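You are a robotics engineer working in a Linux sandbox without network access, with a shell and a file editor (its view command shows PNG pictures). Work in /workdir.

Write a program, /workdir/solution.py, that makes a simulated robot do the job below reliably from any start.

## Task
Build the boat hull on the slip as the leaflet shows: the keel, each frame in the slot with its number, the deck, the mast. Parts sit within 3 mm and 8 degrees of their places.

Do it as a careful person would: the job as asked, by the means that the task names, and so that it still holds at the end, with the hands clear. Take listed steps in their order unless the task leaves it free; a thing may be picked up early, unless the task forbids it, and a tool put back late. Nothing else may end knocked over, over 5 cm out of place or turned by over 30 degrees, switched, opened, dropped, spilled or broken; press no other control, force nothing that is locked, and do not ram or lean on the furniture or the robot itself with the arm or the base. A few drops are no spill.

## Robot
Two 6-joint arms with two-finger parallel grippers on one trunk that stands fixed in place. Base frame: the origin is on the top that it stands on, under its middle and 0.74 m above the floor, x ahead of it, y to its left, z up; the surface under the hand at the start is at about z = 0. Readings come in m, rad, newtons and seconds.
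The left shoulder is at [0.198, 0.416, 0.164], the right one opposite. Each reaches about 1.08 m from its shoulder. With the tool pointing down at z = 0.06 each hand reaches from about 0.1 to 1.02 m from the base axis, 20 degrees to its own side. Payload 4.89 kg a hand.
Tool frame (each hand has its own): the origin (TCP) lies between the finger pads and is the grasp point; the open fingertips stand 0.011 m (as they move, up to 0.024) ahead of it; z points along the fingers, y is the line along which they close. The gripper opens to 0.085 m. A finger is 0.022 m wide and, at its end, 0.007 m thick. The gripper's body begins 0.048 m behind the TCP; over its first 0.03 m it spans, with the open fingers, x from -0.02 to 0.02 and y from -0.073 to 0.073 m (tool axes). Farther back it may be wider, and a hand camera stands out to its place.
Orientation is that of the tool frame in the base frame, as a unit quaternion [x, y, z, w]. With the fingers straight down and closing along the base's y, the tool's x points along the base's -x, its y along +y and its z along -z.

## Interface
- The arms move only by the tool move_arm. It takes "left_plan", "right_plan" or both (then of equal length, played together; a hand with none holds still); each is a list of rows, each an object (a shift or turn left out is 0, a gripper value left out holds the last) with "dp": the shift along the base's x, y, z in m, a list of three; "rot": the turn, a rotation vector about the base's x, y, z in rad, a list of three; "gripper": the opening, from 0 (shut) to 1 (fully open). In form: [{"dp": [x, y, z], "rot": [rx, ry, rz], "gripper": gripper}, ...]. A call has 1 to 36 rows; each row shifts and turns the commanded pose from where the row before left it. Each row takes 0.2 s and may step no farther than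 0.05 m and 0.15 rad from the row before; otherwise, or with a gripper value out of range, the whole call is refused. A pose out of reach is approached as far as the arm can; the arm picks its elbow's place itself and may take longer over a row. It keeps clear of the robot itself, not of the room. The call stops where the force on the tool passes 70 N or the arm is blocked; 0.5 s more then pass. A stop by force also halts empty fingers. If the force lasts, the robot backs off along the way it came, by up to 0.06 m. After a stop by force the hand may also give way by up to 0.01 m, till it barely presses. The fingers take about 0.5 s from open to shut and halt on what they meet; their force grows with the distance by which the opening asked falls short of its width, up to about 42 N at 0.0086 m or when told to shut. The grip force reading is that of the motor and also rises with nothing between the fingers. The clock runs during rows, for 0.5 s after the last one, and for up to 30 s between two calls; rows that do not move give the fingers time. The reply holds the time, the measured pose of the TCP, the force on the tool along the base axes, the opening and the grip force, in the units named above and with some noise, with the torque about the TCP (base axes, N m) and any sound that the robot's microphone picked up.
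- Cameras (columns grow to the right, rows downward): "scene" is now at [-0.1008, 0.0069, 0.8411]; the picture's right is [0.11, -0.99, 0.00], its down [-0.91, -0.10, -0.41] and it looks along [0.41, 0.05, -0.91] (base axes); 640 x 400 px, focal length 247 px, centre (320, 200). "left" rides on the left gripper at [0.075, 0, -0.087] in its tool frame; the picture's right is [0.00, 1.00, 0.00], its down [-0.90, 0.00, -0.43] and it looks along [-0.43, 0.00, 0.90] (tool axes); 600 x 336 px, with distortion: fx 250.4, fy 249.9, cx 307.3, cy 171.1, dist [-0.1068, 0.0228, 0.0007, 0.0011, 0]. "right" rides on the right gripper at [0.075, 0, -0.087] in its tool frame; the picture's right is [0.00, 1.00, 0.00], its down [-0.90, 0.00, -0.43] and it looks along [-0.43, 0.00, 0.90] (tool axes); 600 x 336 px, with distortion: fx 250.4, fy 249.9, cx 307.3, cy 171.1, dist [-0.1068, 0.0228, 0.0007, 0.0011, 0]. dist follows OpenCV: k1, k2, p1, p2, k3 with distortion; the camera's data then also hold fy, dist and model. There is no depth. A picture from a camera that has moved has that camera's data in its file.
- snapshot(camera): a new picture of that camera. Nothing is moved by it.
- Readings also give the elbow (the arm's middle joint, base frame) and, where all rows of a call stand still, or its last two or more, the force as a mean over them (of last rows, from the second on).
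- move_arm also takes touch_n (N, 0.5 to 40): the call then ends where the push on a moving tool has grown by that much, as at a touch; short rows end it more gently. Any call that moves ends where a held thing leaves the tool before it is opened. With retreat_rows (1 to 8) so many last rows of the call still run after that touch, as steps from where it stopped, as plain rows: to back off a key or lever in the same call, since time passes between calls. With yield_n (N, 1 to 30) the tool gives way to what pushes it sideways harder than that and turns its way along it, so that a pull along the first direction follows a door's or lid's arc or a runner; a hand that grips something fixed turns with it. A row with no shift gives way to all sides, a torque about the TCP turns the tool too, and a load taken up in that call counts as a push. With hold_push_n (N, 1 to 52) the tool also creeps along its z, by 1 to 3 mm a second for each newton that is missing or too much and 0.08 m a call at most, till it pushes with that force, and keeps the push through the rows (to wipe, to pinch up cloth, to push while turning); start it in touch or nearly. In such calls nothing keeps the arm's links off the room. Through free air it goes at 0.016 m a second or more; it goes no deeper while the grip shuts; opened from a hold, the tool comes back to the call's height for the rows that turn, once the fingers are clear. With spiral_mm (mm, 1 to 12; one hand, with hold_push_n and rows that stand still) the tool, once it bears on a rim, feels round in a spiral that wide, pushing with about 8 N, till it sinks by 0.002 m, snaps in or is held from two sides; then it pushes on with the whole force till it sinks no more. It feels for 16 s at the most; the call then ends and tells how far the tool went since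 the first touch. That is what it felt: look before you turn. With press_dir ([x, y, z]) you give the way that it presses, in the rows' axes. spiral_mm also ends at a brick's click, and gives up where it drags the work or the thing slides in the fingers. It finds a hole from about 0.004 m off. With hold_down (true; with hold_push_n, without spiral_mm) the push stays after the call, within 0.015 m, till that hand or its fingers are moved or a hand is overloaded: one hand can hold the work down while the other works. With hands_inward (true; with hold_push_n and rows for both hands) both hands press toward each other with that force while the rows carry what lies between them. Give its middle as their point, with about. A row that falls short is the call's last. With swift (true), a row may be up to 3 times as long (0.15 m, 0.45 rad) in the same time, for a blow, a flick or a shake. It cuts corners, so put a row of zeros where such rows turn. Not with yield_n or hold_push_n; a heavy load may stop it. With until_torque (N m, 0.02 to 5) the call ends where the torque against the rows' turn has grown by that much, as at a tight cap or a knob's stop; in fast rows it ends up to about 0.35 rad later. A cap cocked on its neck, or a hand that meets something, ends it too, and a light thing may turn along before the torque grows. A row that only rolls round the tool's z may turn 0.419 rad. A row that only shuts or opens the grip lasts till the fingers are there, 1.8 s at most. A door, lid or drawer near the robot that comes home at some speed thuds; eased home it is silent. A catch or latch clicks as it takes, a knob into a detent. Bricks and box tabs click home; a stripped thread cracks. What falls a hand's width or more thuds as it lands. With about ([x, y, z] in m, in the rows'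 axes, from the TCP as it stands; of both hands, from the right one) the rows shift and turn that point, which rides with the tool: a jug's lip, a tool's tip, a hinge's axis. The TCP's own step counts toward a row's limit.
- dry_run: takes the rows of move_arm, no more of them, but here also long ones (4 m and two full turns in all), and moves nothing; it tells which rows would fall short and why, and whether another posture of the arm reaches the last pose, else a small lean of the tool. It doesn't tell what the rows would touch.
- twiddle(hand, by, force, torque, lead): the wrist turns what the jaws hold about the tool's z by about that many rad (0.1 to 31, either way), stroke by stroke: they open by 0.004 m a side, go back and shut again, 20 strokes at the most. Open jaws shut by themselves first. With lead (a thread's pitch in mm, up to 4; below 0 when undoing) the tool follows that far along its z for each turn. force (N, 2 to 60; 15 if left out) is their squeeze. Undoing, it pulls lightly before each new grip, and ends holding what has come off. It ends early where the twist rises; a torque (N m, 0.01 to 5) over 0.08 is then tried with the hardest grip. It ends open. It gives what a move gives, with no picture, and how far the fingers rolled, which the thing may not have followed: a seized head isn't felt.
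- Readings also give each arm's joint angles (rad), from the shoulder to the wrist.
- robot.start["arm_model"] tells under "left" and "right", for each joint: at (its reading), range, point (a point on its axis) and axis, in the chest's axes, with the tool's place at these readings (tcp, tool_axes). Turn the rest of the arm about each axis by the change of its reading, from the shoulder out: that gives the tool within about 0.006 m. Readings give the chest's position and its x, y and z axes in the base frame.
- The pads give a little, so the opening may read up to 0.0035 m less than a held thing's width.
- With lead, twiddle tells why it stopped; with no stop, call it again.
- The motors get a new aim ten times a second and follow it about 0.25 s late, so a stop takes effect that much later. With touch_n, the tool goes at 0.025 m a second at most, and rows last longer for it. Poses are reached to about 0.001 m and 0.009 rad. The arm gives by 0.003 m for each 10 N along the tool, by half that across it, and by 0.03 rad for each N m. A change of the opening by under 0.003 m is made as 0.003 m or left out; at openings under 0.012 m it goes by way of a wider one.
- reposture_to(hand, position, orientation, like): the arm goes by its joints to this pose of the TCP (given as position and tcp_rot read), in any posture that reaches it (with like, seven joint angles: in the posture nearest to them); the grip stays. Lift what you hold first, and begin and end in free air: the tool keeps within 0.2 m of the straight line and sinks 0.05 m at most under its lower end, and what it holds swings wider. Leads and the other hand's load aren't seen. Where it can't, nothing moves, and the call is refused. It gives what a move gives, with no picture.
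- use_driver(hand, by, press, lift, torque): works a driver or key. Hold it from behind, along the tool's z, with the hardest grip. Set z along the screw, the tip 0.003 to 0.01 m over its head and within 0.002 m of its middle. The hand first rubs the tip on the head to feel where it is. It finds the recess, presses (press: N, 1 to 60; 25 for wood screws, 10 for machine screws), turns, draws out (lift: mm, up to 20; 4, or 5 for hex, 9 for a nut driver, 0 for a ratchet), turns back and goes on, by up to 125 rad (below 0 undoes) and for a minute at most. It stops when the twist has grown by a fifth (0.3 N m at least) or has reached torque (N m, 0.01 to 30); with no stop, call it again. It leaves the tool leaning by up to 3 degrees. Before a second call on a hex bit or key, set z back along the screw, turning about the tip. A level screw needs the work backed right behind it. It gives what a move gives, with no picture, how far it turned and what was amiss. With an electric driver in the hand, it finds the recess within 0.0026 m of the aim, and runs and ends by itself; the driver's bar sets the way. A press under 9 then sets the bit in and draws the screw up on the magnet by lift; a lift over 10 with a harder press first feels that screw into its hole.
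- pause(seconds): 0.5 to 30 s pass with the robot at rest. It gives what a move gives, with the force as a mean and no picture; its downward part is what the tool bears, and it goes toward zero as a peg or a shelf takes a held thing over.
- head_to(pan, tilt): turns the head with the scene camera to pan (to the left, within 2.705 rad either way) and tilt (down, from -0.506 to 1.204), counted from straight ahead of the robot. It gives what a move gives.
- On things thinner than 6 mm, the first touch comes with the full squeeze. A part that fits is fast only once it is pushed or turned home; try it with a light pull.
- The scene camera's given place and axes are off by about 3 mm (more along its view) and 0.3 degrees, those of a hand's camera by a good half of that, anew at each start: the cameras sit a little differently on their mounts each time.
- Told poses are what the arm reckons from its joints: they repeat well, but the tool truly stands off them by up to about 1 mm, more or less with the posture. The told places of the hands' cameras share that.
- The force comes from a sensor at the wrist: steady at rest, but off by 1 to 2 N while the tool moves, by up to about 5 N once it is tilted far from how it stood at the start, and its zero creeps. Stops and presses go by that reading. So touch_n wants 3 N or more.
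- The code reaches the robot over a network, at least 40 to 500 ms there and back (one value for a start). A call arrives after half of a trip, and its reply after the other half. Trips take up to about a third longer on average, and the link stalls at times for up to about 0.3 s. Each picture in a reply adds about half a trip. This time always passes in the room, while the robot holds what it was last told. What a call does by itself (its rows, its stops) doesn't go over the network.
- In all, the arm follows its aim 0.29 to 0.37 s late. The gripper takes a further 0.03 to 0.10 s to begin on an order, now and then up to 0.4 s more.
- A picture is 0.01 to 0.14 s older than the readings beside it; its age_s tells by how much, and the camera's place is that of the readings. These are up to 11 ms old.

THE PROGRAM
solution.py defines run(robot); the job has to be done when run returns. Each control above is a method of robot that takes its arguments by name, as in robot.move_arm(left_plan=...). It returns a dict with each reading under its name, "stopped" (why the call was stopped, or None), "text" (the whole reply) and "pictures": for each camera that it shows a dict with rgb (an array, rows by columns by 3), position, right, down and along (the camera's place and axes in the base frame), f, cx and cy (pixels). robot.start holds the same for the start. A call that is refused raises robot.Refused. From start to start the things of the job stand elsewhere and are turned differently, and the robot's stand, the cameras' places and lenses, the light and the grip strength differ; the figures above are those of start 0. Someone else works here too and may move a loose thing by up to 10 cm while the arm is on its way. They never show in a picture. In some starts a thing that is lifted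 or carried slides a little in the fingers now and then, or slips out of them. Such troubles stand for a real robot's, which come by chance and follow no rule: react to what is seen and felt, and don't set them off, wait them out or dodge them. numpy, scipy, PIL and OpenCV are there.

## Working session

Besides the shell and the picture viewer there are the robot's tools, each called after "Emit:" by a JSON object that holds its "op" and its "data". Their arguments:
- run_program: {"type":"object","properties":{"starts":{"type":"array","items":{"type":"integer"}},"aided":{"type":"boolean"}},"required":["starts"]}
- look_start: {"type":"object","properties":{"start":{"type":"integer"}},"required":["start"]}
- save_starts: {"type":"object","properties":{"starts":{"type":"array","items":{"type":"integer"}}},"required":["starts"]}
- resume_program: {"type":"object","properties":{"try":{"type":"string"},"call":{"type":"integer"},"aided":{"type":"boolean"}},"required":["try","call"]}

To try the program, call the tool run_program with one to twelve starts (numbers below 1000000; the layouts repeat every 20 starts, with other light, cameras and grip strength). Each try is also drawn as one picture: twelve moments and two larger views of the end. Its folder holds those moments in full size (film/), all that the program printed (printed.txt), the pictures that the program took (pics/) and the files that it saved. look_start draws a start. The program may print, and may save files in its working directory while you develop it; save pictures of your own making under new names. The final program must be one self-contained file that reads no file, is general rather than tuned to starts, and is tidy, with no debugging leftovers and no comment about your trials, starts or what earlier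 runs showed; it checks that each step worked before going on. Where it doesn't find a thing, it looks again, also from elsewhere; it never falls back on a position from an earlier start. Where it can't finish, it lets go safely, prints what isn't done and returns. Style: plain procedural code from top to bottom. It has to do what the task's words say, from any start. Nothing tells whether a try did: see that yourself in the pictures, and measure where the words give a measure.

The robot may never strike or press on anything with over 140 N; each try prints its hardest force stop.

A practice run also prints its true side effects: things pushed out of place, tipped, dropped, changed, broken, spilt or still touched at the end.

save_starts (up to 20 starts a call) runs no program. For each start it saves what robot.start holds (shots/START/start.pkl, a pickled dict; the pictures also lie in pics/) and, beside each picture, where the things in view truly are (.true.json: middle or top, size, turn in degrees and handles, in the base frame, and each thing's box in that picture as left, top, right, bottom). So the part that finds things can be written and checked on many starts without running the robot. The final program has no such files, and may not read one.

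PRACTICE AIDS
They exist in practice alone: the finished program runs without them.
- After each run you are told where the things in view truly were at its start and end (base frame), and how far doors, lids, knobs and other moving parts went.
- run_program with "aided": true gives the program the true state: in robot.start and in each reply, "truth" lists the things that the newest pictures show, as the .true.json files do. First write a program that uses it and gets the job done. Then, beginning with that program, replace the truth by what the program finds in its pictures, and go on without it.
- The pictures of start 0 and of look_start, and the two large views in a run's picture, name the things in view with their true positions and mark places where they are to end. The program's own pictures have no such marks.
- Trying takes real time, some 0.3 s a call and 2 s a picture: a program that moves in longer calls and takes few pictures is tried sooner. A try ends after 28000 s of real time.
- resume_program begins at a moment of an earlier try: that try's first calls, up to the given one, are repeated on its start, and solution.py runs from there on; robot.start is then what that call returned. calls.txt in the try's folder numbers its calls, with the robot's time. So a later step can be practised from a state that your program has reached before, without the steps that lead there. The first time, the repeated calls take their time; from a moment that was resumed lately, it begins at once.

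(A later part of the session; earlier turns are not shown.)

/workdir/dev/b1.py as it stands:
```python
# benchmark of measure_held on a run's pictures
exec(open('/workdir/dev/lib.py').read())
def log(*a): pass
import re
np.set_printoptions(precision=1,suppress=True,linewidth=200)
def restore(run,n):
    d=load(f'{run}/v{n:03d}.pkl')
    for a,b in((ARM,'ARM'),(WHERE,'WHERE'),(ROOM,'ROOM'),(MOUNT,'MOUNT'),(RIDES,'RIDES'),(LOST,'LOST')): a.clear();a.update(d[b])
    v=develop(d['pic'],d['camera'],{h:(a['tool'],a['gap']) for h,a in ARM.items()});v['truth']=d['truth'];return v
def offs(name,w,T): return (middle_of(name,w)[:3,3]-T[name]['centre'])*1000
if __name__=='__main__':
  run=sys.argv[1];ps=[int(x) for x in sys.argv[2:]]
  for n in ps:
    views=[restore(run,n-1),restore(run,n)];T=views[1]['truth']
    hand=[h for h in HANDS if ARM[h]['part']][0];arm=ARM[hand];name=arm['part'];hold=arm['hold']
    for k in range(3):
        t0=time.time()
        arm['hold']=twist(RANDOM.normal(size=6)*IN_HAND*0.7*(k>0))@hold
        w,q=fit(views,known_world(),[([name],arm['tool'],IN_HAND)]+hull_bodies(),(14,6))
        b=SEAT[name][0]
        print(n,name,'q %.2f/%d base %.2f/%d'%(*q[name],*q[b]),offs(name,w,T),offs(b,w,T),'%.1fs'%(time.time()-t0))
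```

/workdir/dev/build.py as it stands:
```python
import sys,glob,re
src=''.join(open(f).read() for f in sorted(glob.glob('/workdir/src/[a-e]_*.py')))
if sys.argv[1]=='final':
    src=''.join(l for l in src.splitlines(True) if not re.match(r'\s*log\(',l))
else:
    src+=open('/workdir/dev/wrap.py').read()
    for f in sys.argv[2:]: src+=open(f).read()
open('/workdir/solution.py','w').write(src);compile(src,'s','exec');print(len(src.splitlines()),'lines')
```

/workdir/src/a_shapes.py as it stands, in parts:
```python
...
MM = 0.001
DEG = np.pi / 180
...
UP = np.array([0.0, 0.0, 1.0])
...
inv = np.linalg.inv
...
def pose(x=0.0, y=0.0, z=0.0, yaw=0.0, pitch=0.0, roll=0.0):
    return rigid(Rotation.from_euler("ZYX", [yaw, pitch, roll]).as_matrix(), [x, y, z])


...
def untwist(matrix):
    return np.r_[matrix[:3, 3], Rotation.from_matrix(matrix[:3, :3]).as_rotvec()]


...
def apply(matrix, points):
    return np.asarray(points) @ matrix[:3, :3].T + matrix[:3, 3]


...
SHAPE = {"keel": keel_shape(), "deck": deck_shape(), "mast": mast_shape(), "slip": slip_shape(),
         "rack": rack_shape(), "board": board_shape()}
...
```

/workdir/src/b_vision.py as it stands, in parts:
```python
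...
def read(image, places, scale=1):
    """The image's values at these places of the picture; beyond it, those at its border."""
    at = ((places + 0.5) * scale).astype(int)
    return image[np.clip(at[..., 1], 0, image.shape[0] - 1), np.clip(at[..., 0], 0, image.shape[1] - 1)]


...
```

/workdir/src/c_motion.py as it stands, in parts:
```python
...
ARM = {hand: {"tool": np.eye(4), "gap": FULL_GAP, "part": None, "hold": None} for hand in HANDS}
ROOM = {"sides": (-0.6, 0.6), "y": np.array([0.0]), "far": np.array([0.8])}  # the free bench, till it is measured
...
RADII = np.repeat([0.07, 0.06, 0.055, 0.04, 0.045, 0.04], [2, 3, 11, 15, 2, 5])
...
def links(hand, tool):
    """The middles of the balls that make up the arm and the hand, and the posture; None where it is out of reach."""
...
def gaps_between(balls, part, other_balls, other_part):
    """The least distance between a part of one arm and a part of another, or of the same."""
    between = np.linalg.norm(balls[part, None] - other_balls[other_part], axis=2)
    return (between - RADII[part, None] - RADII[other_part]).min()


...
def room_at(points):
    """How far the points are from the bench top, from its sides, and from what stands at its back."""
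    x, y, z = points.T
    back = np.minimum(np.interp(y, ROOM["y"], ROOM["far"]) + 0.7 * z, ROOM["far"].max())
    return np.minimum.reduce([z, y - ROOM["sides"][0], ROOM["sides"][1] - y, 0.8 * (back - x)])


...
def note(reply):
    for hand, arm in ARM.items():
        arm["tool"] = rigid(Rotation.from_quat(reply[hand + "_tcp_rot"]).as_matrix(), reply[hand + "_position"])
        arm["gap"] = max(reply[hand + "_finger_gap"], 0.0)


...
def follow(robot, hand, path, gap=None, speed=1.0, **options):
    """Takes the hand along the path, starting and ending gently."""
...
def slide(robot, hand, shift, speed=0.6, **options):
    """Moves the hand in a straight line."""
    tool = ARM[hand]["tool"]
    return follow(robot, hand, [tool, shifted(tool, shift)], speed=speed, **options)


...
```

```bash
cd /workdir; f(){ awk -F'#' -v a=$2 -v b=$3 '$2+0>=a && $2+0<=b' runs/$1/log.txt | sed -E "s/the force on the tool changed by as much as was asked; the commanded pose now l[a-z]*//; s/ +/ /g" | cut -c1-170; }; f 010_start19 190 228; echo; f 010_start5 128 175
```

```text
 297.9 #192 p62 held frame 3 [0.91, 155.0] [0.86, 627.37] off(0.2 0.1 1.4 tilt 1/0) rel(0.3 0.4 1.1)
 297.9 #192 p62 line up [-0.1 0.9 21.5] [ 0.46 -0.85 0.12]
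 300.7 #195 p64 held frame 3 [0.9, 128.0] [0.86, 640.14] off(-0.3 0.9 1.1 tilt 1/0) rel(-0.2 1.2 0.8)
 300.7 #195 p64 line up [-0.5 0.7 -0.7] [ 0.79 -0.53 0.62]
 303.0 #198 p66 held frame 3 [0.89, 134.0] [0.85, 622.01] off(0.5 1.3 0.9 tilt 1/1) rel(0.7 1.5 0.6)
 303.0 #198 p66 line up [0.3 0.1 0.1] [ 0.26 -0.01 -0.17]
 306.3 #199 p66 STOP stopped in row 3 (left hand): [[-0.4, 0.0, -0.5]]
 306.3 #201 p68 held frame 3 [0.89, 92.0] [0.86, 637.37] off(0.5 0.8 0.3 tilt 1/1) rel(-0.1 0.5 -0.1)
 306.3 #201 p68 seat error frame 3 [-0.4 0.9 17.4] [ 0.5 -1.2 -0.5]
 309.2 #204 p70 held frame 3 [0.92, 133.0] [0.86, 643.1] off(0.5 1.3 1.3 tilt 0/1) rel(0.8 1.5 1.0)
 309.2 #204 p70 line up [0.3 0.1 7.5] [ 0.2 0.02 -0.49]
 311.3 #207 p72 held frame 3 [0.9, 133.0] [0.86, 637.33] off(0.5 0.6 1.5 tilt 1/1) rel(0.8 0.6 1.2)
 311.3 #207 p72 line up [-0.7 -0.1 0.7] [ 0.3 0.04 -0.23]
 313.5 #210 p74 held frame 3 [0.92, 132.0] [0.87, 652.63] off(0.6 1.2 1.3 tilt 0/1) rel(0.8 1.4 1.0)
 313.5 #210 p74 line up [ 0.4 -0. -0.5] [ 0.21 -0.01 -0.24]
 316.7 #211 p74 STOP stopped in row 3 (left hand): [[-0.5, 0.5, 1.1]]
 316.7 #213 p76 held frame 3 [0.88, 91.0] [0.87, 655.33] off(0.6 0.8 0.6 tilt 0/1) rel(0.8 1.3 0.3)
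 316.7 #213 p76 seat error frame 3 [-0.4 0.7 17.8] [ 0.3 -1.3 -0.3]
 329.4 #224 p79 held frame 3 [0.87, 113.0] [0.89, 663.37] off(0.6 0.1 1.2 tilt 1/1) rel(0.4 0.4 0.9)
 329.4 #224 p79 line up [ 0.5 -0. 20.4] [-0.1 0.62 -0.43]
 332.2 #227 p81 held frame 3 [0.89, 110.0] [0.89, 698.94] off(1.0 -0.2 1.4 tilt 1/1) rel(0.6 0.0 1.1)
 332.2 #227 p81 line up [-0. -0.7 -0.4] [-0.34 0.65 -0.28]

 206.2 #128 p42 held frame 2 [0.93, 157.0] [0.86, 656.4] off(-0.3 -0.2 -0.2 tilt 1/0) rel(-0.6 0.4 0.3)
 206.2 #128 p42 line up [-0.8 -0.5 19.8] [-0.95 0.94 -0.16]
 209.1 #131 p44 held frame 2 [0.93, 146.0] [0.87, 711.49] off(1.0 -0.3 -0.7 tilt 2/1) rel(0.7 0.2 -0.2)
 209.1 #131 p44 line up [-1.9 -1.6 -0.8] [-1.28 1.19 -0.11]
 211.4 #134 p46 held frame 2 [0.91, 109.0] [0.87, 712.07] off(1.8 -0.2 -0.6 tilt 0/3) rel(1.3 0.3 -0.2)
 211.4 #134 p46 line up [-0.4 -0.2 0.3] [-0.42 0.18 0.02]
 214.7 #135 p46 STOP stopped in row 3 (left hand): [[1.2, 0.4, 0.5]]
 214.7 #137 p48 held frame 2 [0.87, 136.0] [0.86, 703.14] off(1.1 0.9 -0.7 tilt 1/3) rel(1.1 1.7 -0.3)
 214.7 #137 p48 seat error frame 2 [ 0.6 0.8 18.1] [ 0.8 0.4 -0. ]
 217.6 #140 p50 held frame 2 [0.96, 156.0] [0.87, 695.79] off(0.9 0.4 -0.3 tilt 1/3) rel(0.5 1.2 0.1)
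 217.6 #140 p50 line up [1.5 1.2 8.5] [-0.57 -1.39 -0.15]
 219.8 #143 p52 held frame 2 [0.95, 155.0] [0.87, 706.61] off(0.1 0.7 0.1 tilt 1/3) rel(-0.2 1.5 0.5)
 219.8 #143 p52 line up [ 0.2 0.6 -0. ] [ 0.59 -0.15 0.36]
 222.1 #146 p54 held frame 2 [0.95, 151.0] [0.87, 702.08] off(0.8 0.4 -0.8 tilt 1/3) rel(0.4 1.1 -0.4)
 222.1 #146 p54 line up [-1.6 -0.5 -0.9] [0.36 0.86 0.52]
 224.4 #149 p56 held frame 2 [0.89, 105.0] [0.88, 717.73] off(1.3 0.3 -1.4 tilt 1/3) rel(1.0 0.9 -1.0)
 224.4 #149 p56 line up [-1.7 -0.6 -0.5] [-0.66 1.17 0.08]
 226.7 #152 p58 held frame 2 [0.98, 151.0] [0.87, 701.71] off(0.4 0.7 0.3 tilt 3/4) rel(0.1 1.3 0.8)
 226.7 #152 p58 line up [2.6 0.9 1.3] [ 1.16 -2.74 -0.48]
 229.4 #155 p60 held frame 2 [0.94, 150.0] [0.86, 692.29] off(0.6 0.2 -0.2 tilt 1/2) rel(0.1 0.8 0.2)
 229.4 #155 p60 line up [ 0.2 0.5 -0.3] [-0.21 1.03 0.09]
 231.7 #158 p62 held frame 2 [0.97, 147.0] [0.87, 712.72] off(0.9 0.5 0.3 tilt 1/2) rel(0.6 1.1 0.8)
 235.4 #159 p62 STOP stopped in row 4 (left hand): [[0.0, -0.4, -0.2]]
 235.4 #161 p64 held frame 2 [0.72, 131.0] [0.87, 699.03] off(0.8 -0.4 -0.1 tilt 2/2) rel(0.8 -0.1 0.4)
 235.4 #161 p64 seat error frame 2 [0.3 0.7 4.9] [-0.5 2.4 0.5]
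 251.6 #172 p67 held frame 2 [0.95, 171.0] [0.86, 636.73] off(0.4 0.8 1.0 tilt 3/2) rel(0.4 0.4 1.4)
 251.6 #172 p67 line up [-1. 1.2 19.8] [ 0.86 2.55 -0.55]
 254.6 #175 p69 held frame 2 [0.97, 164.0] [0.87, 682.36] off(0.0 0.3 1.0 tilt 1/1) rel(-0.0 -0.2 1.4)
 254.6 #175 p69 line up [ 0.2 0.5 -0.1] [1.06 0.28 0.02]
```

```bash
cd /workdir; f(){ awk -F'#' -v a=$2 -v b=$3 '$2+0>=a && $2+0<=b' runs/$1/log.txt | sed -E "s/the force on the tool changed by as much as was asked; the commanded pose now l[a-z]*//; s/ +/ /g" | cut -c1-170; }; f 010_start0 23 57 | grep -v "frames\|candidate"; f 010_start0 110 186 | grep -v "line up"; f 010_start0 334 392
```

```text
 49.9 #33 p9 dry left [0.28 0.426 0.185] left hand would fall short: row 18, 19 (row 18: the arm would meet the robot's body; short by 0.003 m and 0.175 rad; no clear pos
 49.9 #34 p9 dry left [0.28 0.426 0.185] left hand would fall short: row 17, 18, 19 (row 17: the arm would meet the robot's body; short by 0.001 m and 0.052 rad; no clear
 49.9 #35 p9 dry left [0.28 0.426 0.185] left hand would fall short: row 16, 17, 18, 19 (row 16: the arm would meet the robot's body; short by 0.001 m and 0.157 rad; no c
 49.9 #36 p9 dry left [0.28 0.426 0.185] left hand would fall short: row 19 (row 19: the arm would meet the robot's body; short by 0.005 m and 0.052 rad; no clear posture
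 49.9 #37 p9 dry left [0.28 0.426 0.185] left hand would fall short: row 17, 18, 19 (row 17: the arm would meet the robot's body; short by 0.002 m and 0.087 rad; no clear
 49.9 #38 p9 dry left [0.28 0.426 0.185] left hand would fall short: row 16, 17, 18, 19 (row 16: the arm would meet the robot's body; short by 0.005 m and 0.175 rad; no c
 49.9 #38 p9 no way left [0.28 0.426 0.185] start room 0.030 goal room 0.030
 75.6 #57 p14 MOVED mast [0.165, -0.272, 0.099] -98.0 -> [0.17, -0.27, 0.099] -98.0 4
 75.6 #57 p14 mount {'left': [0.3, 0.7, -0.3, -0.5, -1.6, 3.3], 'right': [1.1, -1.1, -4.0, -2.5, 0.7, -1.0]}
 75.6 #57 p14 stock [('slip', 'off(-0.2 -0.3 -0.0 tilt 0/0)'), ('rack', 'off(0.7 1.1 0.1 tilt 0/0)'), ('frame 1', 'off(0.7 1.4 0.0 tilt 0/0)'), ('frame 2', 'off(0.7 1.3 0
 75.6 #57 p14 == keel attempt 0 hand None lost []
 75.6 #57 p14 seat error keel [ -22.8 -206.9 -4.6] [ 0. 0. -28.1]
 75.6 #57 p14 takes 46 options 44
 75.6 #57 p14 take keel right cost 0.0 [ 0.28 -0.141 0.058] [-0. -0. -1.]
 157.2 #110 p34 held frame 1 [0.86, 122.0] [0.89, 653.54] off(1.3 0.2 0.4 tilt 0/0) rel(1.0 0.4 0.4)
 160.7 #113 p36 held frame 1 [0.77, 92.0] [0.91, 669.45] off(1.8 -0.9 0.7 tilt 2/0) rel(0.7 -1.2 0.8)
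 160.7 #113 p36 seat error frame 1 [-0.9 -0.3 0.3] [-0.5 2.7 0.2]
 164.9 #117 p38 let go {'frame 1': [0.95, 131.0], 'slip': [0.82, 970.0], 'keel': [0.98, 693.0]} off(1.5 -0.6 0.4 tilt 2/0) rel(1.0 -0.2 0.4)
 164.9 #117 p38 seat error frame 1 [-1. -0.6 -0.1] [-0.4 1.8 0.1]
 164.9 #117 p38 == frame 2 attempt 0 hand None lost []
 164.9 #117 p38 seat error frame 2 [373.3 -53.4 -20.6] [ 0. 0.1 -21.1]
 164.9 #117 p38 takes 23 options 21
 164.9 #117 p38 take frame 2 left cost 1.04 [0.212 0.395 0.068] [ 0.01 0.72 -0.7 ]
 173.5 #123 p39 before grip [0.86, 82.0] [0.92, 471.64] off(0.8 0.2 0.1 tilt 0/0)
 178.8 #126 p39 shut on 0.0059 for 0.006
 180.7 #127 p39 == frame 2 attempt 1 hand left lost []
 184.1 #130 p39 no way right [0.204 0.037 0.265] start room 0.009 goal room 0.030
 184.1 #130 p39 no way right [0.218 0.069 0.336] start room 0.009 goal room 0.020
 184.1 #130 p39 no way right [0.222 0.043 0.336] start room 0.009 goal room 0.030
 184.1 #132 p41 held frame 2 [1.01, 79.0] [0.83, 408.5] off(-0.1 0.3 -1.7 tilt 2/3) rel(-0.4 1.3 -1.7)
 192.8 #135 p43 held frame 2 [0.96, 82.0] [0.84, 403.0] off(-0.5 2.3 -4.3 tilt 2/1) rel(-0.9 3.7 -4.4)
 194.5 #138 p45 held frame 2 [1.0, 82.0] [0.84, 388.54] off(0.1 1.6 -4.1 tilt 1/2) rel(-0.5 3.0 -4.1)
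 197.4 #139 p45 STOP stopped in row 3 (left hand): [[-2.8, 0.3, 3.0]]
 197.4 #141 p47 held frame 2 [0.96, 77.0] [0.86, 481.06] off(-2.2 8.0 -10.0 tilt 2/2) rel(-3.4 9.0 -10.0)
 197.4 #141 p47 seat error frame 2 [6.1 0. 9.6] [0.2 1. 0.2]
 199.7 #144 p49 held frame 2 [0.97, 75.0] [0.83, 376.49] off(-1.1 4.7 -9.4 tilt 3/2) rel(-1.2 5.3 -9.5)
 201.8 #147 p51 held frame 2 [1.03, 76.0] [0.83, 353.24] off(-3.2 9.5 -9.6 tilt 1/5) rel(-3.3 10.1 -9.6)
 203.4 #150 p53 held frame 2 [1.04, 74.0] [0.85, 361.53] off(-2.0 5.7 -7.4 tilt 0/7) rel(-2.1 6.1 -7.4)
 205.1 #153 p55 held frame 2 [1.04, 76.0] [0.85, 367.17] off(-1.9 7.1 -7.2 tilt 1/7) rel(-2.0 7.7 -7.1)
 206.8 #156 p57 held frame 2 [1.04, 74.0] [0.86, 369.99] off(-1.3 5.8 -7.9 tilt 0/7) rel(-1.5 6.2 -7.9)
 208.5 #159 p59 held frame 2 [1.03, 72.0] [0.85, 365.32] off(-0.1 2.5 -8.1 tilt 4/7) rel(-0.3 2.9 -8.1)
 210.6 #162 p61 held frame 2 [1.04, 70.0] [0.84, 336.3] off(0.4 0.9 -7.9 tilt 1/11) rel(0.2 1.3 -7.8)
 213.6 #166 p61 no way right [0.419 0.114 0.236] start room 0.009 goal room 0.027
 220.9 #168 p61 STOP stopped in row 9 (right hand): the arm was blocked; the commanded pose is now the measured one [[-0.3, 1.8, -1.5]]
 220.9 #168 p61 TEXT ['the right wrist leant on something, up to 37 N']
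 222.1 #170 p61 STOP stopped in row 3 (right hand): the arm was blocked; the commanded pose is now the measured one [[-0.8, 1.7, -1.4]]
 222.1 #170 p61 TEXT ['the right wrist leant on something, up to 48 N']
 222.1 #172 p63 held frame 2 [1.03, 68.0] [0.84, 198.37] off(0.0 0.4 -9.8 tilt 2/11) rel(-0.2 1.1 -9.8)
 224.2 #173 p63 TEXT ['the right wrist leant on something, up to 21 N']
 224.2 #175 p65 held frame 2 [1.05, 72.0] [0.83, 234.93] off(0.3 1.5 -7.4 tilt 1/14) rel(-0.3 2.3 -7.3)
 225.9 #178 p67 held frame 2 [1.04, 72.0] [0.84, 245.31] off(0.6 0.8 -8.3 tilt 1/14) rel(-0.0 1.6 -8.3)
 227.6 #181 p69 held frame 2 [1.04, 72.0] [0.83, 237.44] off(0.4 1.2 -7.5 tilt 1/15) rel(-0.3 2.0 -7.4)
 230.5 #182 p69 STOP stopped in row 3 (left hand): [[-2.6, 0.7, 0.5]]
 230.5 #184 p71 held frame 2 [0.96, 76.0] [0.89, 365.89] off(1.6 -2.3 -6.9 tilt 2/18) rel(0.1 -1.4 -6.9)
 230.5 #184 p71 seat error frame 2 [-4.1 0. 14.6] [ 0.2 -2.6 -0.1]
 416.9 #334 p138 STOP stopped in row 21 (left hand): the held thing left the tool; the commanded pose is now the measured one [[0.2, 0.9, -0.8]]
 416.9 #334 p138 HEARD thud
 418.5 #335 p138 == frame 4 attempt 2 hand None lost ['frame 4']
 435.8 #355 p144 candidate slip [0.254 0.054 0.025] [0.87, 1027.7] off(-0.2 -0.6 -0.1 tilt 0/0) True
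 435.8 #355 p144 candidate rack [0.305 0.435 0.016] [0.91, 674.44] off(0.3 0.1 0.0 tilt 0/0) True
 435.8 #355 p144 candidate board [ 0.3 -0.211 0.017] [0.94, 707.84] off(-0.5 -0.7 -0.1 tilt 0/0) True
 435.8 #355 p144 candidate frame 4 [0.491 0.065 0.058] [0.64, 55.66] off(186.1 -72.8 46.9 tilt 13/75) False
 435.8 #355 p144 candidate frame 4 [0.49 0.06 0.057] [0.65, 55.5] off(185.0 -78.1 46.2 tilt 25/75) False
 435.8 #355 p144 candidate frame 4 [0.494 0.065 0.05 ] [0.67, 68.17] off(189.3 -72.6 38.6 tilt 10/75) False
 435.8 #355 p144 candidate frame 4 [0.5 0.178 0.05 ] [0.64, 60.85] off(195.3 40.5 38.7 tilt 22/75) False
 435.8 #355 p144 candidate frame 4 [0.485 0.067 0.071] [0.56, 19.34] off(180.0 -71.1 59.8 tilt 49/75) False
 435.8 #355 p144 candidate frame 4 [0.495 0.056 0.052] [0.63, 49.99] off(190.1 -81.7 40.8 tilt 157/75) False
 435.8 #355 p144 candidate frame 4 [0.488 0.06 0.061] [0.64, 51.86] off(183.3 -77.9 49.6 tilt 31/75) False
 435.8 #355 p144 candidate frame 4 [0.491 0.065 0.059] [0.65, 59.68] off(185.6 -73.4 48.0 tilt 15/75) False
 435.8 #355 p144 candidate frame 4 [0.495 0.066 0.056] [0.64, 54.87] off(189.6 -71.8 44.9 tilt 168/75) False
 435.8 #355 p144 candidate frame 4 [0.491 0.062 0.053] [0.64, 52.99] off(186.3 -75.7 42.0 tilt 27/75) False
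 435.8 #355 p144 candidate frame 4 [0.49 0.061 0.056] [0.58, 27.2] off(185.4 -77.3 45.4 tilt 37/75) False
 435.8 #355 p144 candidate frame 4 [0.494 0.06 0.048] [0.51, 2.79] off(188.5 -77.7 37.0 tilt 50/75) False
 435.8 #355 p144 == frame 4 attempt 3 hand None lost ['frame 4']
 465.7 #377 p150 candidate slip [0.254 0.055 0.025] [0.89, 996.73] off(-0.4 -0.5 -0.1 tilt 0/0) True
 465.7 #377 p150 candidate rack [0.305 0.436 0.016] [0.91, 729.18] off(0.3 0.6 -0.0 tilt 0/0) True
 465.7 #377 p150 candidate board [ 0.3 -0.21 0.017] [0.93, 598.94] off(-0.7 -0.5 -0.1 tilt 0/0) True
 465.7 #377 p150 candidate frame 4 [0.505 0.192 0.055] [0.71, 93.51] off(199.8 53.6 44.0 tilt 39/75) False
 465.7 #377 p150 candidate frame 4 [0.489 0.047 0.062] [0.64, 55.85] off(184.5 -91.0 50.7 tilt 29/75) False
 465.7 #377 p150 candidate frame 4 [0.491 0.044 0.062] [0.6, 33.27] off(185.8 -93.7 51.2 tilt 148/75) False
 465.7 #377 p150 candidate frame 4 [0.489 0.037 0.056] [0.64, 57.16] off(184.1 -101.2 45.0 tilt 21/75) False
 465.7 #377 p150 candidate frame 4 [0.503 0.185 0.057] [0.71, 88.87] off(197.7 47.4 46.1 tilt 24/75) False
 465.7 #377 p150 candidate frame 4 [0.492 0.048 0.056] [0.62, 45.95] off(186.9 -89.9 45.4 tilt 148/75) True
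 487.1 #388 p153 candidate frame 4 [0.491 0.046 0.057] [0.51, 3.11] off(186.0 -92.3 45.9 tilt 153/75) False
 487.1 #388 p153 candidate frame 4 [0.491 0.047 0.059] [0.52, 7.97] off(186.4 -90.9 48.4 tilt 154/75) False
 487.1 #388 p153 candidate frame 4 [0.491 0.052 0.064] [0.55, 20.84] off(185.8 -85.9 52.9 tilt 173/75) False
 487.1 #388 p153 candidate frame 4 [0.492 0.051 0.063] [0.55, 21.42] off(186.5 -86.7 51.9 tilt 170/75) False
 487.1 #388 p153 candidate frame 4 [0.494 0.065 0.056] [0.53, 11.24] off(189.2 -72.7 45.5 tilt 11/75) False
 487.1 #388 p153 candidate frame 4 [0.491 0.061 0.06 ] [0.51, 2.85] off(186.3 -76.9 48.6 tilt 10/75) False
 487.1 #388 p153 candidate frame 4 [0.493 0.042 0.051] [0.49, -3.64] off(188.2 -96.4 40.2 tilt 151/75) False
 487.1 #388 p153 == frame 4 attempt 4 hand None lost ['frame 4']
```

```bash
cd /workdir; cat > dev/x1.py <<'E'

def _run(robot):
    note(robot.start)
    hand="left";home=ARM[hand]["tool"].copy();d=np.array([np.cos(-106*DEG),np.sin(-106*DEG),0]);across=np.cross(UP,d)
    def z(): return round((ARM[hand]["tool"][2,3]-home[2,3])*1000+45,1)
    def back():
        slide(robot,hand,(home[2,3]-ARM[hand]["tool"][2,3])*UP,speed=0.4);follow(robot,hand,[ARM[hand]["tool"],home],speed=0.4)
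    for off_ in (0,1,-1,2,-2):
        for label,opt in (("t8",dict(touch_n=8)),("t20",dict(touch_n=20)),("y2t12",dict(touch_n=12,yield_n=2)),("y4t12",dict(touch_n=12,yield_n=4)),("spiral",None)):
            slide(robot,hand,off_*MM*d);p0=ARM[hand]["tool"].copy()
            try:
                slide(robot,hand,-0.0465*UP,**(opt or dict(touch_n=6)));z1=z();txt=""
                if opt is None and z1>3:
                    r=robot.move_arm(left_plan=[{}]*3,hold_push_n=12,spiral_mm=2,press_dir=[0,0,-1]);note(r);txt=r["text"][:200].replace("\n"," ")
            except robot.Refused as e: txt=str(e);z1=0
            m=untwist(ARM[hand]["tool"]@inv(p0));dp=ARM[hand]["tool"][:3,3]-p0[:3,3]
            log("TRY",off_,label,"at %.1f"%((p0[:3,3]-home[:3,3])@d*1000),"z",z1,z(),"moved %.1f %.1f"%(dp@d*1000,dp@across*1000),np.round(m[3:]/DEG,1),txt)
            back()
    robot.snapshot(camera="right");log({k:(t["centre"],t["yaw"],t["tilt"]) for k,t in _S["truth"].items() if k in("slip","keel","frame 3")})
E
python3 dev/build.py dev dev/x1.py
cat > dev/q1.py <<'E'
__name__='x';exec(open('/workdir/dev/b1.py').read())
np.set_printoptions(precision=3,suppress=True)
run='runs/010_start0';restore(run,15);mast=apply(pose(0.165,-0.272,0.008),SHAPE['mast']['cloud'])
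for n in (4,5,6,11,12,13,14,15):
    v=restore(run,n);b,st=links('right',ARM['right']['tool']);d=np.linalg.norm(b[:,None]-mast,axis=2).min(1)-RADII
    print(n,st,d.argmin(),d.min().round(3),v['truth']['mast']['centre'])
ims=[]
for n in (61,62,63):
    v=restore(run,n);b,st=links('right',ARM['right']['tool']);l=links('left',ARM['left']['tool'])[0]
    print(n,v['camera'],st,ARM['right']['tool'][:3,3],'wrist balls',b[[24,25,26,27,28,29,30]].round(3).tolist(),gaps_between(b,slice(None),l,slice(None)),(room_at(b)-RADII).round(2)[20:])
print(ROOM['far'][::4],ROOM['y'][::4])
E
python3 dev/q1.py; grep -n "^16[5-9] \|^17[0-3] " runs/010_start0/calls.txt; ls runs/010_start0/film
```

```text
1662 lines
4 [ 0.343  0.521  0.33   0.427  0.139 -0.305] 3 0.085 [0.165, -0.272, 0.099]
5 [ 0.215  0.315  0.35  -0.251 -0.046 -0.211] 3 0.071 [0.165, -0.272, 0.099]
6 [-0.009  0.411  0.33   0.301 -0.004  0.007] 4 0.04 [0.165, -0.272, 0.099]
11 [ 1.016  0.358  0.182 -0.354 -0.116 -0.298] 0 0.106 [0.165, -0.272, 0.099]
12 [ 0.587  0.417  0.182 -0.016  0.367  1.508] 2 0.106 [0.165, -0.272, 0.099]
13 [-0.071  0.349  0.175  0.301  0.22   2.546] 4 0.03 [0.165, -0.272, 0.099]
14 [ 0.195  0.125  0.175 -0.37   0.058  0.146] 33 0.022 [0.165, -0.272, 0.099]
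15 [ 0.52   0.33   0.108  0.005 -0.004 -0.651] 2 0.103 [0.17, -0.27, 0.099]
61 right [-0.183  0.394  0.33   0.296 -0.056  0.172] [ 0.4  -0.36  0.33] wrist balls [[0.353, -0.474, 0.59], [0.36, -0.435, 0.59], [0.369, -0.389, 0.59], [0.377, -0.342, 0.59], [0.425, -0.351, 0.576], [0.472, -0.36, 0.561], [0.477, -0.36, 0.58]] 0.10493214150740737 [0.09 0.08 0.07 0.06 0.05 0.09 0.14 0.18 0.16 0.13 0.12 0.13 0.15 0.17 0.14 0.17 0.13 0.16]
62 left [ 0.032  0.405  0.462 -0.283 -0.362 -0.173] [ 0.526 -0.357  0.462] wrist balls [[0.369, -0.41, 0.652], [0.367, -0.37, 0.652], [0.366, -0.323, 0.652], [0.364, -0.276, 0.652], [0.412, -0.275, 0.666], [0.46, -0.273, 0.68], [0.455, -0.266, 0.698]] 0.18928939502762976 [0.11 0.11 0.11 0.11 0.11 0.15 0.2  0.21 0.17 0.14 0.14 0.12 0.11 0.15 0.09 0.09 0.1  0.09]
63 right [ 0.032  0.405  0.462 -0.283 -0.362 -0.173] [ 0.526 -0.357  0.462] wrist balls [[0.369, -0.41, 0.652], [0.367, -0.37, 0.652], [0.366, -0.323, 0.652], [0.364, -0.276, 0.652], [0.412, -0.275, 0.666], [0.46, -0.273, 0.68], [0.455, -0.266, 0.698]] 0.18928939502762976 [0.11 0.11 0.11 0.11 0.11 0.15 0.2  0.21 0.17 0.14 0.14 0.12 0.11 0.15 0.09 0.09 0.1  0.09]
[0.52 0.51 0.56 0.54 0.57 0.56 0.6  0.68 0.68 0.68 0.68 0.68 0.67 0.45 0.45 0.45 0.46 0.46 0.46 0.47 0.47 0.48 0.48 0.48 0.51 0.68 0.68 0.68 0.59 0.6  0.58 0.56 0.57] [-0.56 -0.52 -0.48 -0.44 -0.4  -0.36 -0.32 -0.28 -0.24 -0.2  -0.16 -0.12 -0.08 -0.04  0.    0.04  0.08  0.12  0.16  0.2   0.24  0.28  0.32  0.36  0.4   0.44  0.48  0.52  0.56  0.6   0.64  0.68  0.72]
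165:165 213.6 s move_arm
166:166 213.7 s dry_run
167:167 218.7 s dry_run
168:168 220.9 s move_arm
169:169 221.1 s dry_run
170:170 222.1 s move_arm
171:171 222.2 s snapshot
172:172 222.3 s snapshot
173:173 224.2 s move_arm
00_0s.png
01_33s.png
02_62s.png
03_120s.png
04_155s.png
05_195s.png
06_243s.png
07_311s.png
08_399s.png
09_555s.png
10_690s.png
11_813s.png
```

Emit:
{"op": "resume_program", "data": {"try": "010_start19", "call": 198, "aided": true}}

```text
start 19: the program ran to its end; ended at 521 s after 106 calls; force stops 0; side effects: hull frame is still touched; picture: runs/011_start19/film.png
truly, at the start (base frame, m): building slip middle [0.351, 0.001, 0.025], turned -106.0 degrees; boat keel middle [0.366, -0.214, 0.051], turned 0.0 degrees; bow frame middle [0.386, 0.321, 0.038], turned -62.0 degrees; fore frame middle [0.264, 0.256, 0.038], turned -62.0 degrees; midship frame middle [0.427, 0.343, 0.038], turned -62.0 degrees; aft frame middle [0.345, 0.3, 0.038], turned -62.0 degrees; stern frame middle [0.305, 0.278, 0.038], turned -62.0 degrees; boat deck middle [0.435, -0.357, 0.021], turned 161.0 degrees; boat mast middle [0.239, -0.36, 0.099], turned -90.0 degrees; frame rack board middle [0.345, 0.3, 0.016], turned -62.0 degrees; leaflet middle [0.631, 0.047, 0.133], turned -91.0 degrees; pear bowl blank middle [0.68, 0.465, 0.021], turned -171.0 degrees; oak bowl blank middle [0.665, 0.585, 0.017], turned -126.0 degrees; keel and deck board middle [0.365, -0.28, 0.017], turned -90.0 degrees
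truly, at the end (base frame, m): building slip middle [0.351, 0.001, 0.025], turned -106.0 degrees; boat keel middle [0.35, -0.005, 0.055], turned -106.0 degrees; bow frame middle [0.328, -0.081, 0.058], turned -16.0 degrees; fore frame middle [0.34, -0.039, 0.058], turned -16.0 degrees; midship frame middle [0.351, 0.003, 0.113], turned -17.0 degrees; aft frame middle [0.345, 0.3, 0.038], turned -62.0 degrees; stern frame middle [0.305, 0.278, 0.038], turned -62.0 degrees; boat deck middle [0.435, -0.358, 0.021], turned 161.0 degrees; boat mast middle [0.239, -0.361, 0.099], turned -90.0 degrees; keel and deck board middle [0.365, -0.281, 0.017], turned -90.0 degrees; leaflet middle [0.631, 0.047, 0.133], turned -91.0 degrees; frame rack board middle [0.345, 0.3, 0.016], turned -62.0 degrees
```

```bash
cd /workdir; grep "TRY\|{'\|Error" runs/011_start19/log.txt | cut -c17-230
```

```text
 0 t8 at 0.0 z 17.7 17.7 moved -0.7 0.2 [ 0.1 -0.1  0.2] 
 0 t20 at 0.7 z 19.1 19.1 moved -0.5 -0.2 [0.  0.  0.1] 
Y 0 y2t12 at 0.0 z 20.2 20.2 moved 0.4 -0.1 [-0.  -0.1  0. ] 
Y 0 y4t12 at 0.2 z 17.9 17.9 moved -0.6 0.2 [ 0.1 -0.4  0.2] 
Y 0 spiral at 0.4 z 19.3 -0.2 moved -0.8 -1.2 [ 0.1 -0.1  1. ] t: 335.9 left_position: [0.3304, 0.01, 0.0829] left_tcp_rot: [0.14, 0.99, -0.003, -0.008] left_wrist_force: [0.3, 0.0, 0.9] left_mean force: [-1.55, 1.
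Y 1 t8 at 1.2 z 19.8 19.8 moved 0.3 -0.6 [ 0. -0.  0.] 
Y 1 t20 at 0.8 z 16.8 16.8 moved -1.1 0.3 [ 0.2 -0.3  0.1] 
Y 1 y2t12 at 0.5 z 18.3 18.3 moved 0.1 -0.4 [ 0. -0.  0.] 
Y 1 y4t12 at 0.8 z 18.3 18.3 moved 0.9 0.2 [ 0. -0.  0.] 
Y 1 spiral at 1.4 z 18.0 -3.1 moved -2.4 -3.7 [-0.1 -1.8  1.7] t: 376.0 left_position: [0.3286, 0.0111, 0.08] left_tcp_rot: [0.131, 0.991, -0.005, 0.006] left_wrist_force: [-0.4, -0.3, 1.3] left_mean force: [-2.23,
Y -1 t8 at -0.7 z 25.1 25.1 moved -0.1 -0.2 [ 0.   0.1 -0. ] 
Y -1 t20 at -0.6 z 8.7 8.7 moved -0.5 -0.5 [0.  0.  0.2] 
Y -1 y2t12 at -1.2 z 16.7 16.7 moved -0.1 0.3 [-0.  -0.  -0.1] 
Y -1 y4t12 at -0.8 z 16.2 16.2 moved -0.1 -0.0 [-0. -0. -0.] 
Y -1 spiral at -0.2 z 16.0 15.6 moved -0.3 -0.6 [ 0.2 -0.3 -0.6] t: 424.4 left_position: [0.331, 0.01, 0.0987] left_tcp_rot: [0.155, 0.988, -0.004, -0.005] left_wrist_force: [2.5, 3.0, 7.0] left_mean force: [-1.25,
Y 2 t8 at 2.3 z 35.4 35.4 moved -0.2 0.2 [-0.2 -0.1 -0.1] 
Y 2 t20 at 2.2 z 33.7 33.7 moved -0.4 0.9 [-0.3 -0.4 -0.1] 
Y 2 y2t12 at 2.2 z 31.2 31.2 moved 0.5 1.1 [-0.2 -0.4  0. ] 
Y 2 y4t12 at 1.6 z 31.2 31.2 moved 0.2 1.1 [-0.1 -0.3  0. ] 
Y 2 spiral at 1.7 z 31.1 30.7 moved 0.9 -0.8 [ 0.1 -0.1 -0.8] t: 468.0 left_position: [0.33, 0.007, 0.1138] left_tcp_rot: [0.156, 0.988, -0.004, -0.006] left_wrist_force: [0.9, 3.9, 8.4] left_mean force: [-0.98, 0.
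Y -2 t8 at -2.1 z 11.0 11.0 moved 0.0 0.3 [ 0.  0. -0.] 
Y -2 t20 at -1.9 z 10.4 10.4 moved 0.1 0.8 [-0.2 -0.4  0.1] 
Y -2 y2t12 at -2.4 z 10.5 10.5 moved 0.2 0.9 [-0.1 -0.3  0. ] 
Y -2 y4t12 at -1.9 z 10.5 10.5 moved 0.2 1.8 [-0.1 -0.3  0. ] 
RY -2 spiral at -2.1 z 10.2 10.3 moved 0.6 2.0 [ 0.3 -0.2  1.1] t: 517.8 left_position: [0.3338, 0.0102, 0.0934] left_tcp_rot: [0.139, 0.99, -0.002, -0.007] left_wrist_force: [-2.2, 4.7, 8.1] left_mean force: [-1.8
'slip': ([0.351, 0.001, 0.025], -106.0, 0), 'keel': ([0.35, -0.005, 0.055], -106.0, 0), 'frame 3': ([0.351, 0.003, 0.113], -17.0, 14)}
```

View /workdir/runs/010_start0/film/06_243s.png

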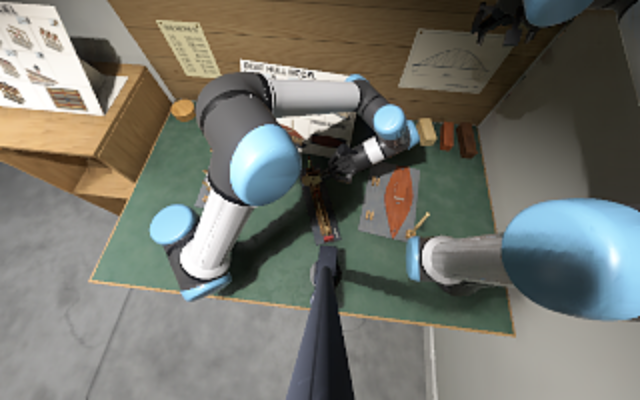

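```bash
cd /workdir; grep -h -A1 "let go" runs/009*/log.txt runs/010*/log.txt | grep "seat error" | sed -E 's/.*seat error //; s/ +/ /g' | sort | cut -c1-70; python3 -c "
import cv2
im=cv2.imread('runs/010_start0/film.png');print(im.shape);h=im.shape[0];cv2.imwrite('/tmp/a.png',cv2.resize(im[int(h*0.55):],None,fx=0.8,fy=0.8,interpolation=cv2.INTER_AREA))"
```

```text
deck [ 0.8 -0.3 0.8] [-0.4 -0.1 -0.2]
deck [-0.1 -0.6 0.4] [-0.1 -0.4 0. ]
deck [-0.6 -0.5 -0.5] [ 0.3 0.1 -0.1]
frame 1 [ 0. 0.2 -0. ] [ 0.6 -0.1 0.5]
frame 1 [ 0.6 0.1 -0.2] [ 0.3 -2.2 0.4]
frame 1 [-0.2 0. 0.3] [ 0.3 -0.2 0.2]
frame 1 [-0.3 -0.4 0.3] [-0.2 -0. 0.1]
frame 1 [-1. -0.6 -0.1] [-0.4 1.8 0.1]
frame 2 [ 0.2 0.5 -0.1] [ 0.1 -0.7 -0.5]
frame 2 [ 0.3 0.1 -0.3] [-0.1 0. -1.2]
frame 2 [-0.1 -0.6 0.2] [-0.8 -0.4 0.3]
frame 2 [-0.6 0.4 0.1] [ 0.3 0.3 -0.2]
frame 2 [0.1 0.3 0.1] [ 0.6 -0.2 -0.9]
frame 3 [ 0.1 -0.5 0.3] [ 0.3 -0.2 0.1]
frame 3 [ 0.3 0.8 -0.5] [ 1.2 -0.1 -0. ]
frame 3 [-0. -0. -0.1] [-0.7 0. -0.3]
frame 3 [-0. 0.3 -0.4] [ 0.9 0.3 -0.5]
frame 3 [-0. 0.4 -0. ] [ 1.2 -0.3 -0.3]
frame 4 [ 0.1 0.4 -0.6] [0.1 0. 0.3]
frame 4 [ 0.2 -0.9 0.2] [-0.1 -0.2 0.1]
frame 4 [-0.2 0. -0.1] [0.3 0. 0.6]
frame 4 [0.3 0.1 0.1] [-0.1 -0.4 0. ]
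frame 5 [ 0.5 0.2 -0.1] [ 0.2 -0.8 -0.4]
frame 5 [ 0.6 0.4 -0.8] [-0.3 -0.3 0.5]
frame 5 [ 1.3 0.3 -0. ] [-0.3 -1.8 -0.4]
frame 5 [0.3 0.1 0. ] [ 0.4 -0.4 0. ]
keel [ 0.1 -0.2 -0.1] [ 0.2 -0.1 -0. ]
keel [ 0.1 -0.2 0.5] [ 0.3 -0. -0. ]
keel [-0.2 -0.1 1. ] [-0.3 -0. 0. ]
keel [-0.2 -0.5 -0.1] [ 0.3 -0. 0. ]
keel [-0.3 0.1 -0. ] [ 0.3 -0.1 0.1]
mast [ 1.9 -1.6 0.7] [ 0.7 1. -0. ]
mast [-0.4 0.6 0.8] [-0. -0.3 -0. ]
mast [-0.6 0.8 1. ] [-0.2 -0.2 0. ]
mast [0.6 1.4 2.2] [-1. 0.4 -0. ]
(1000, 1280, 3)
```

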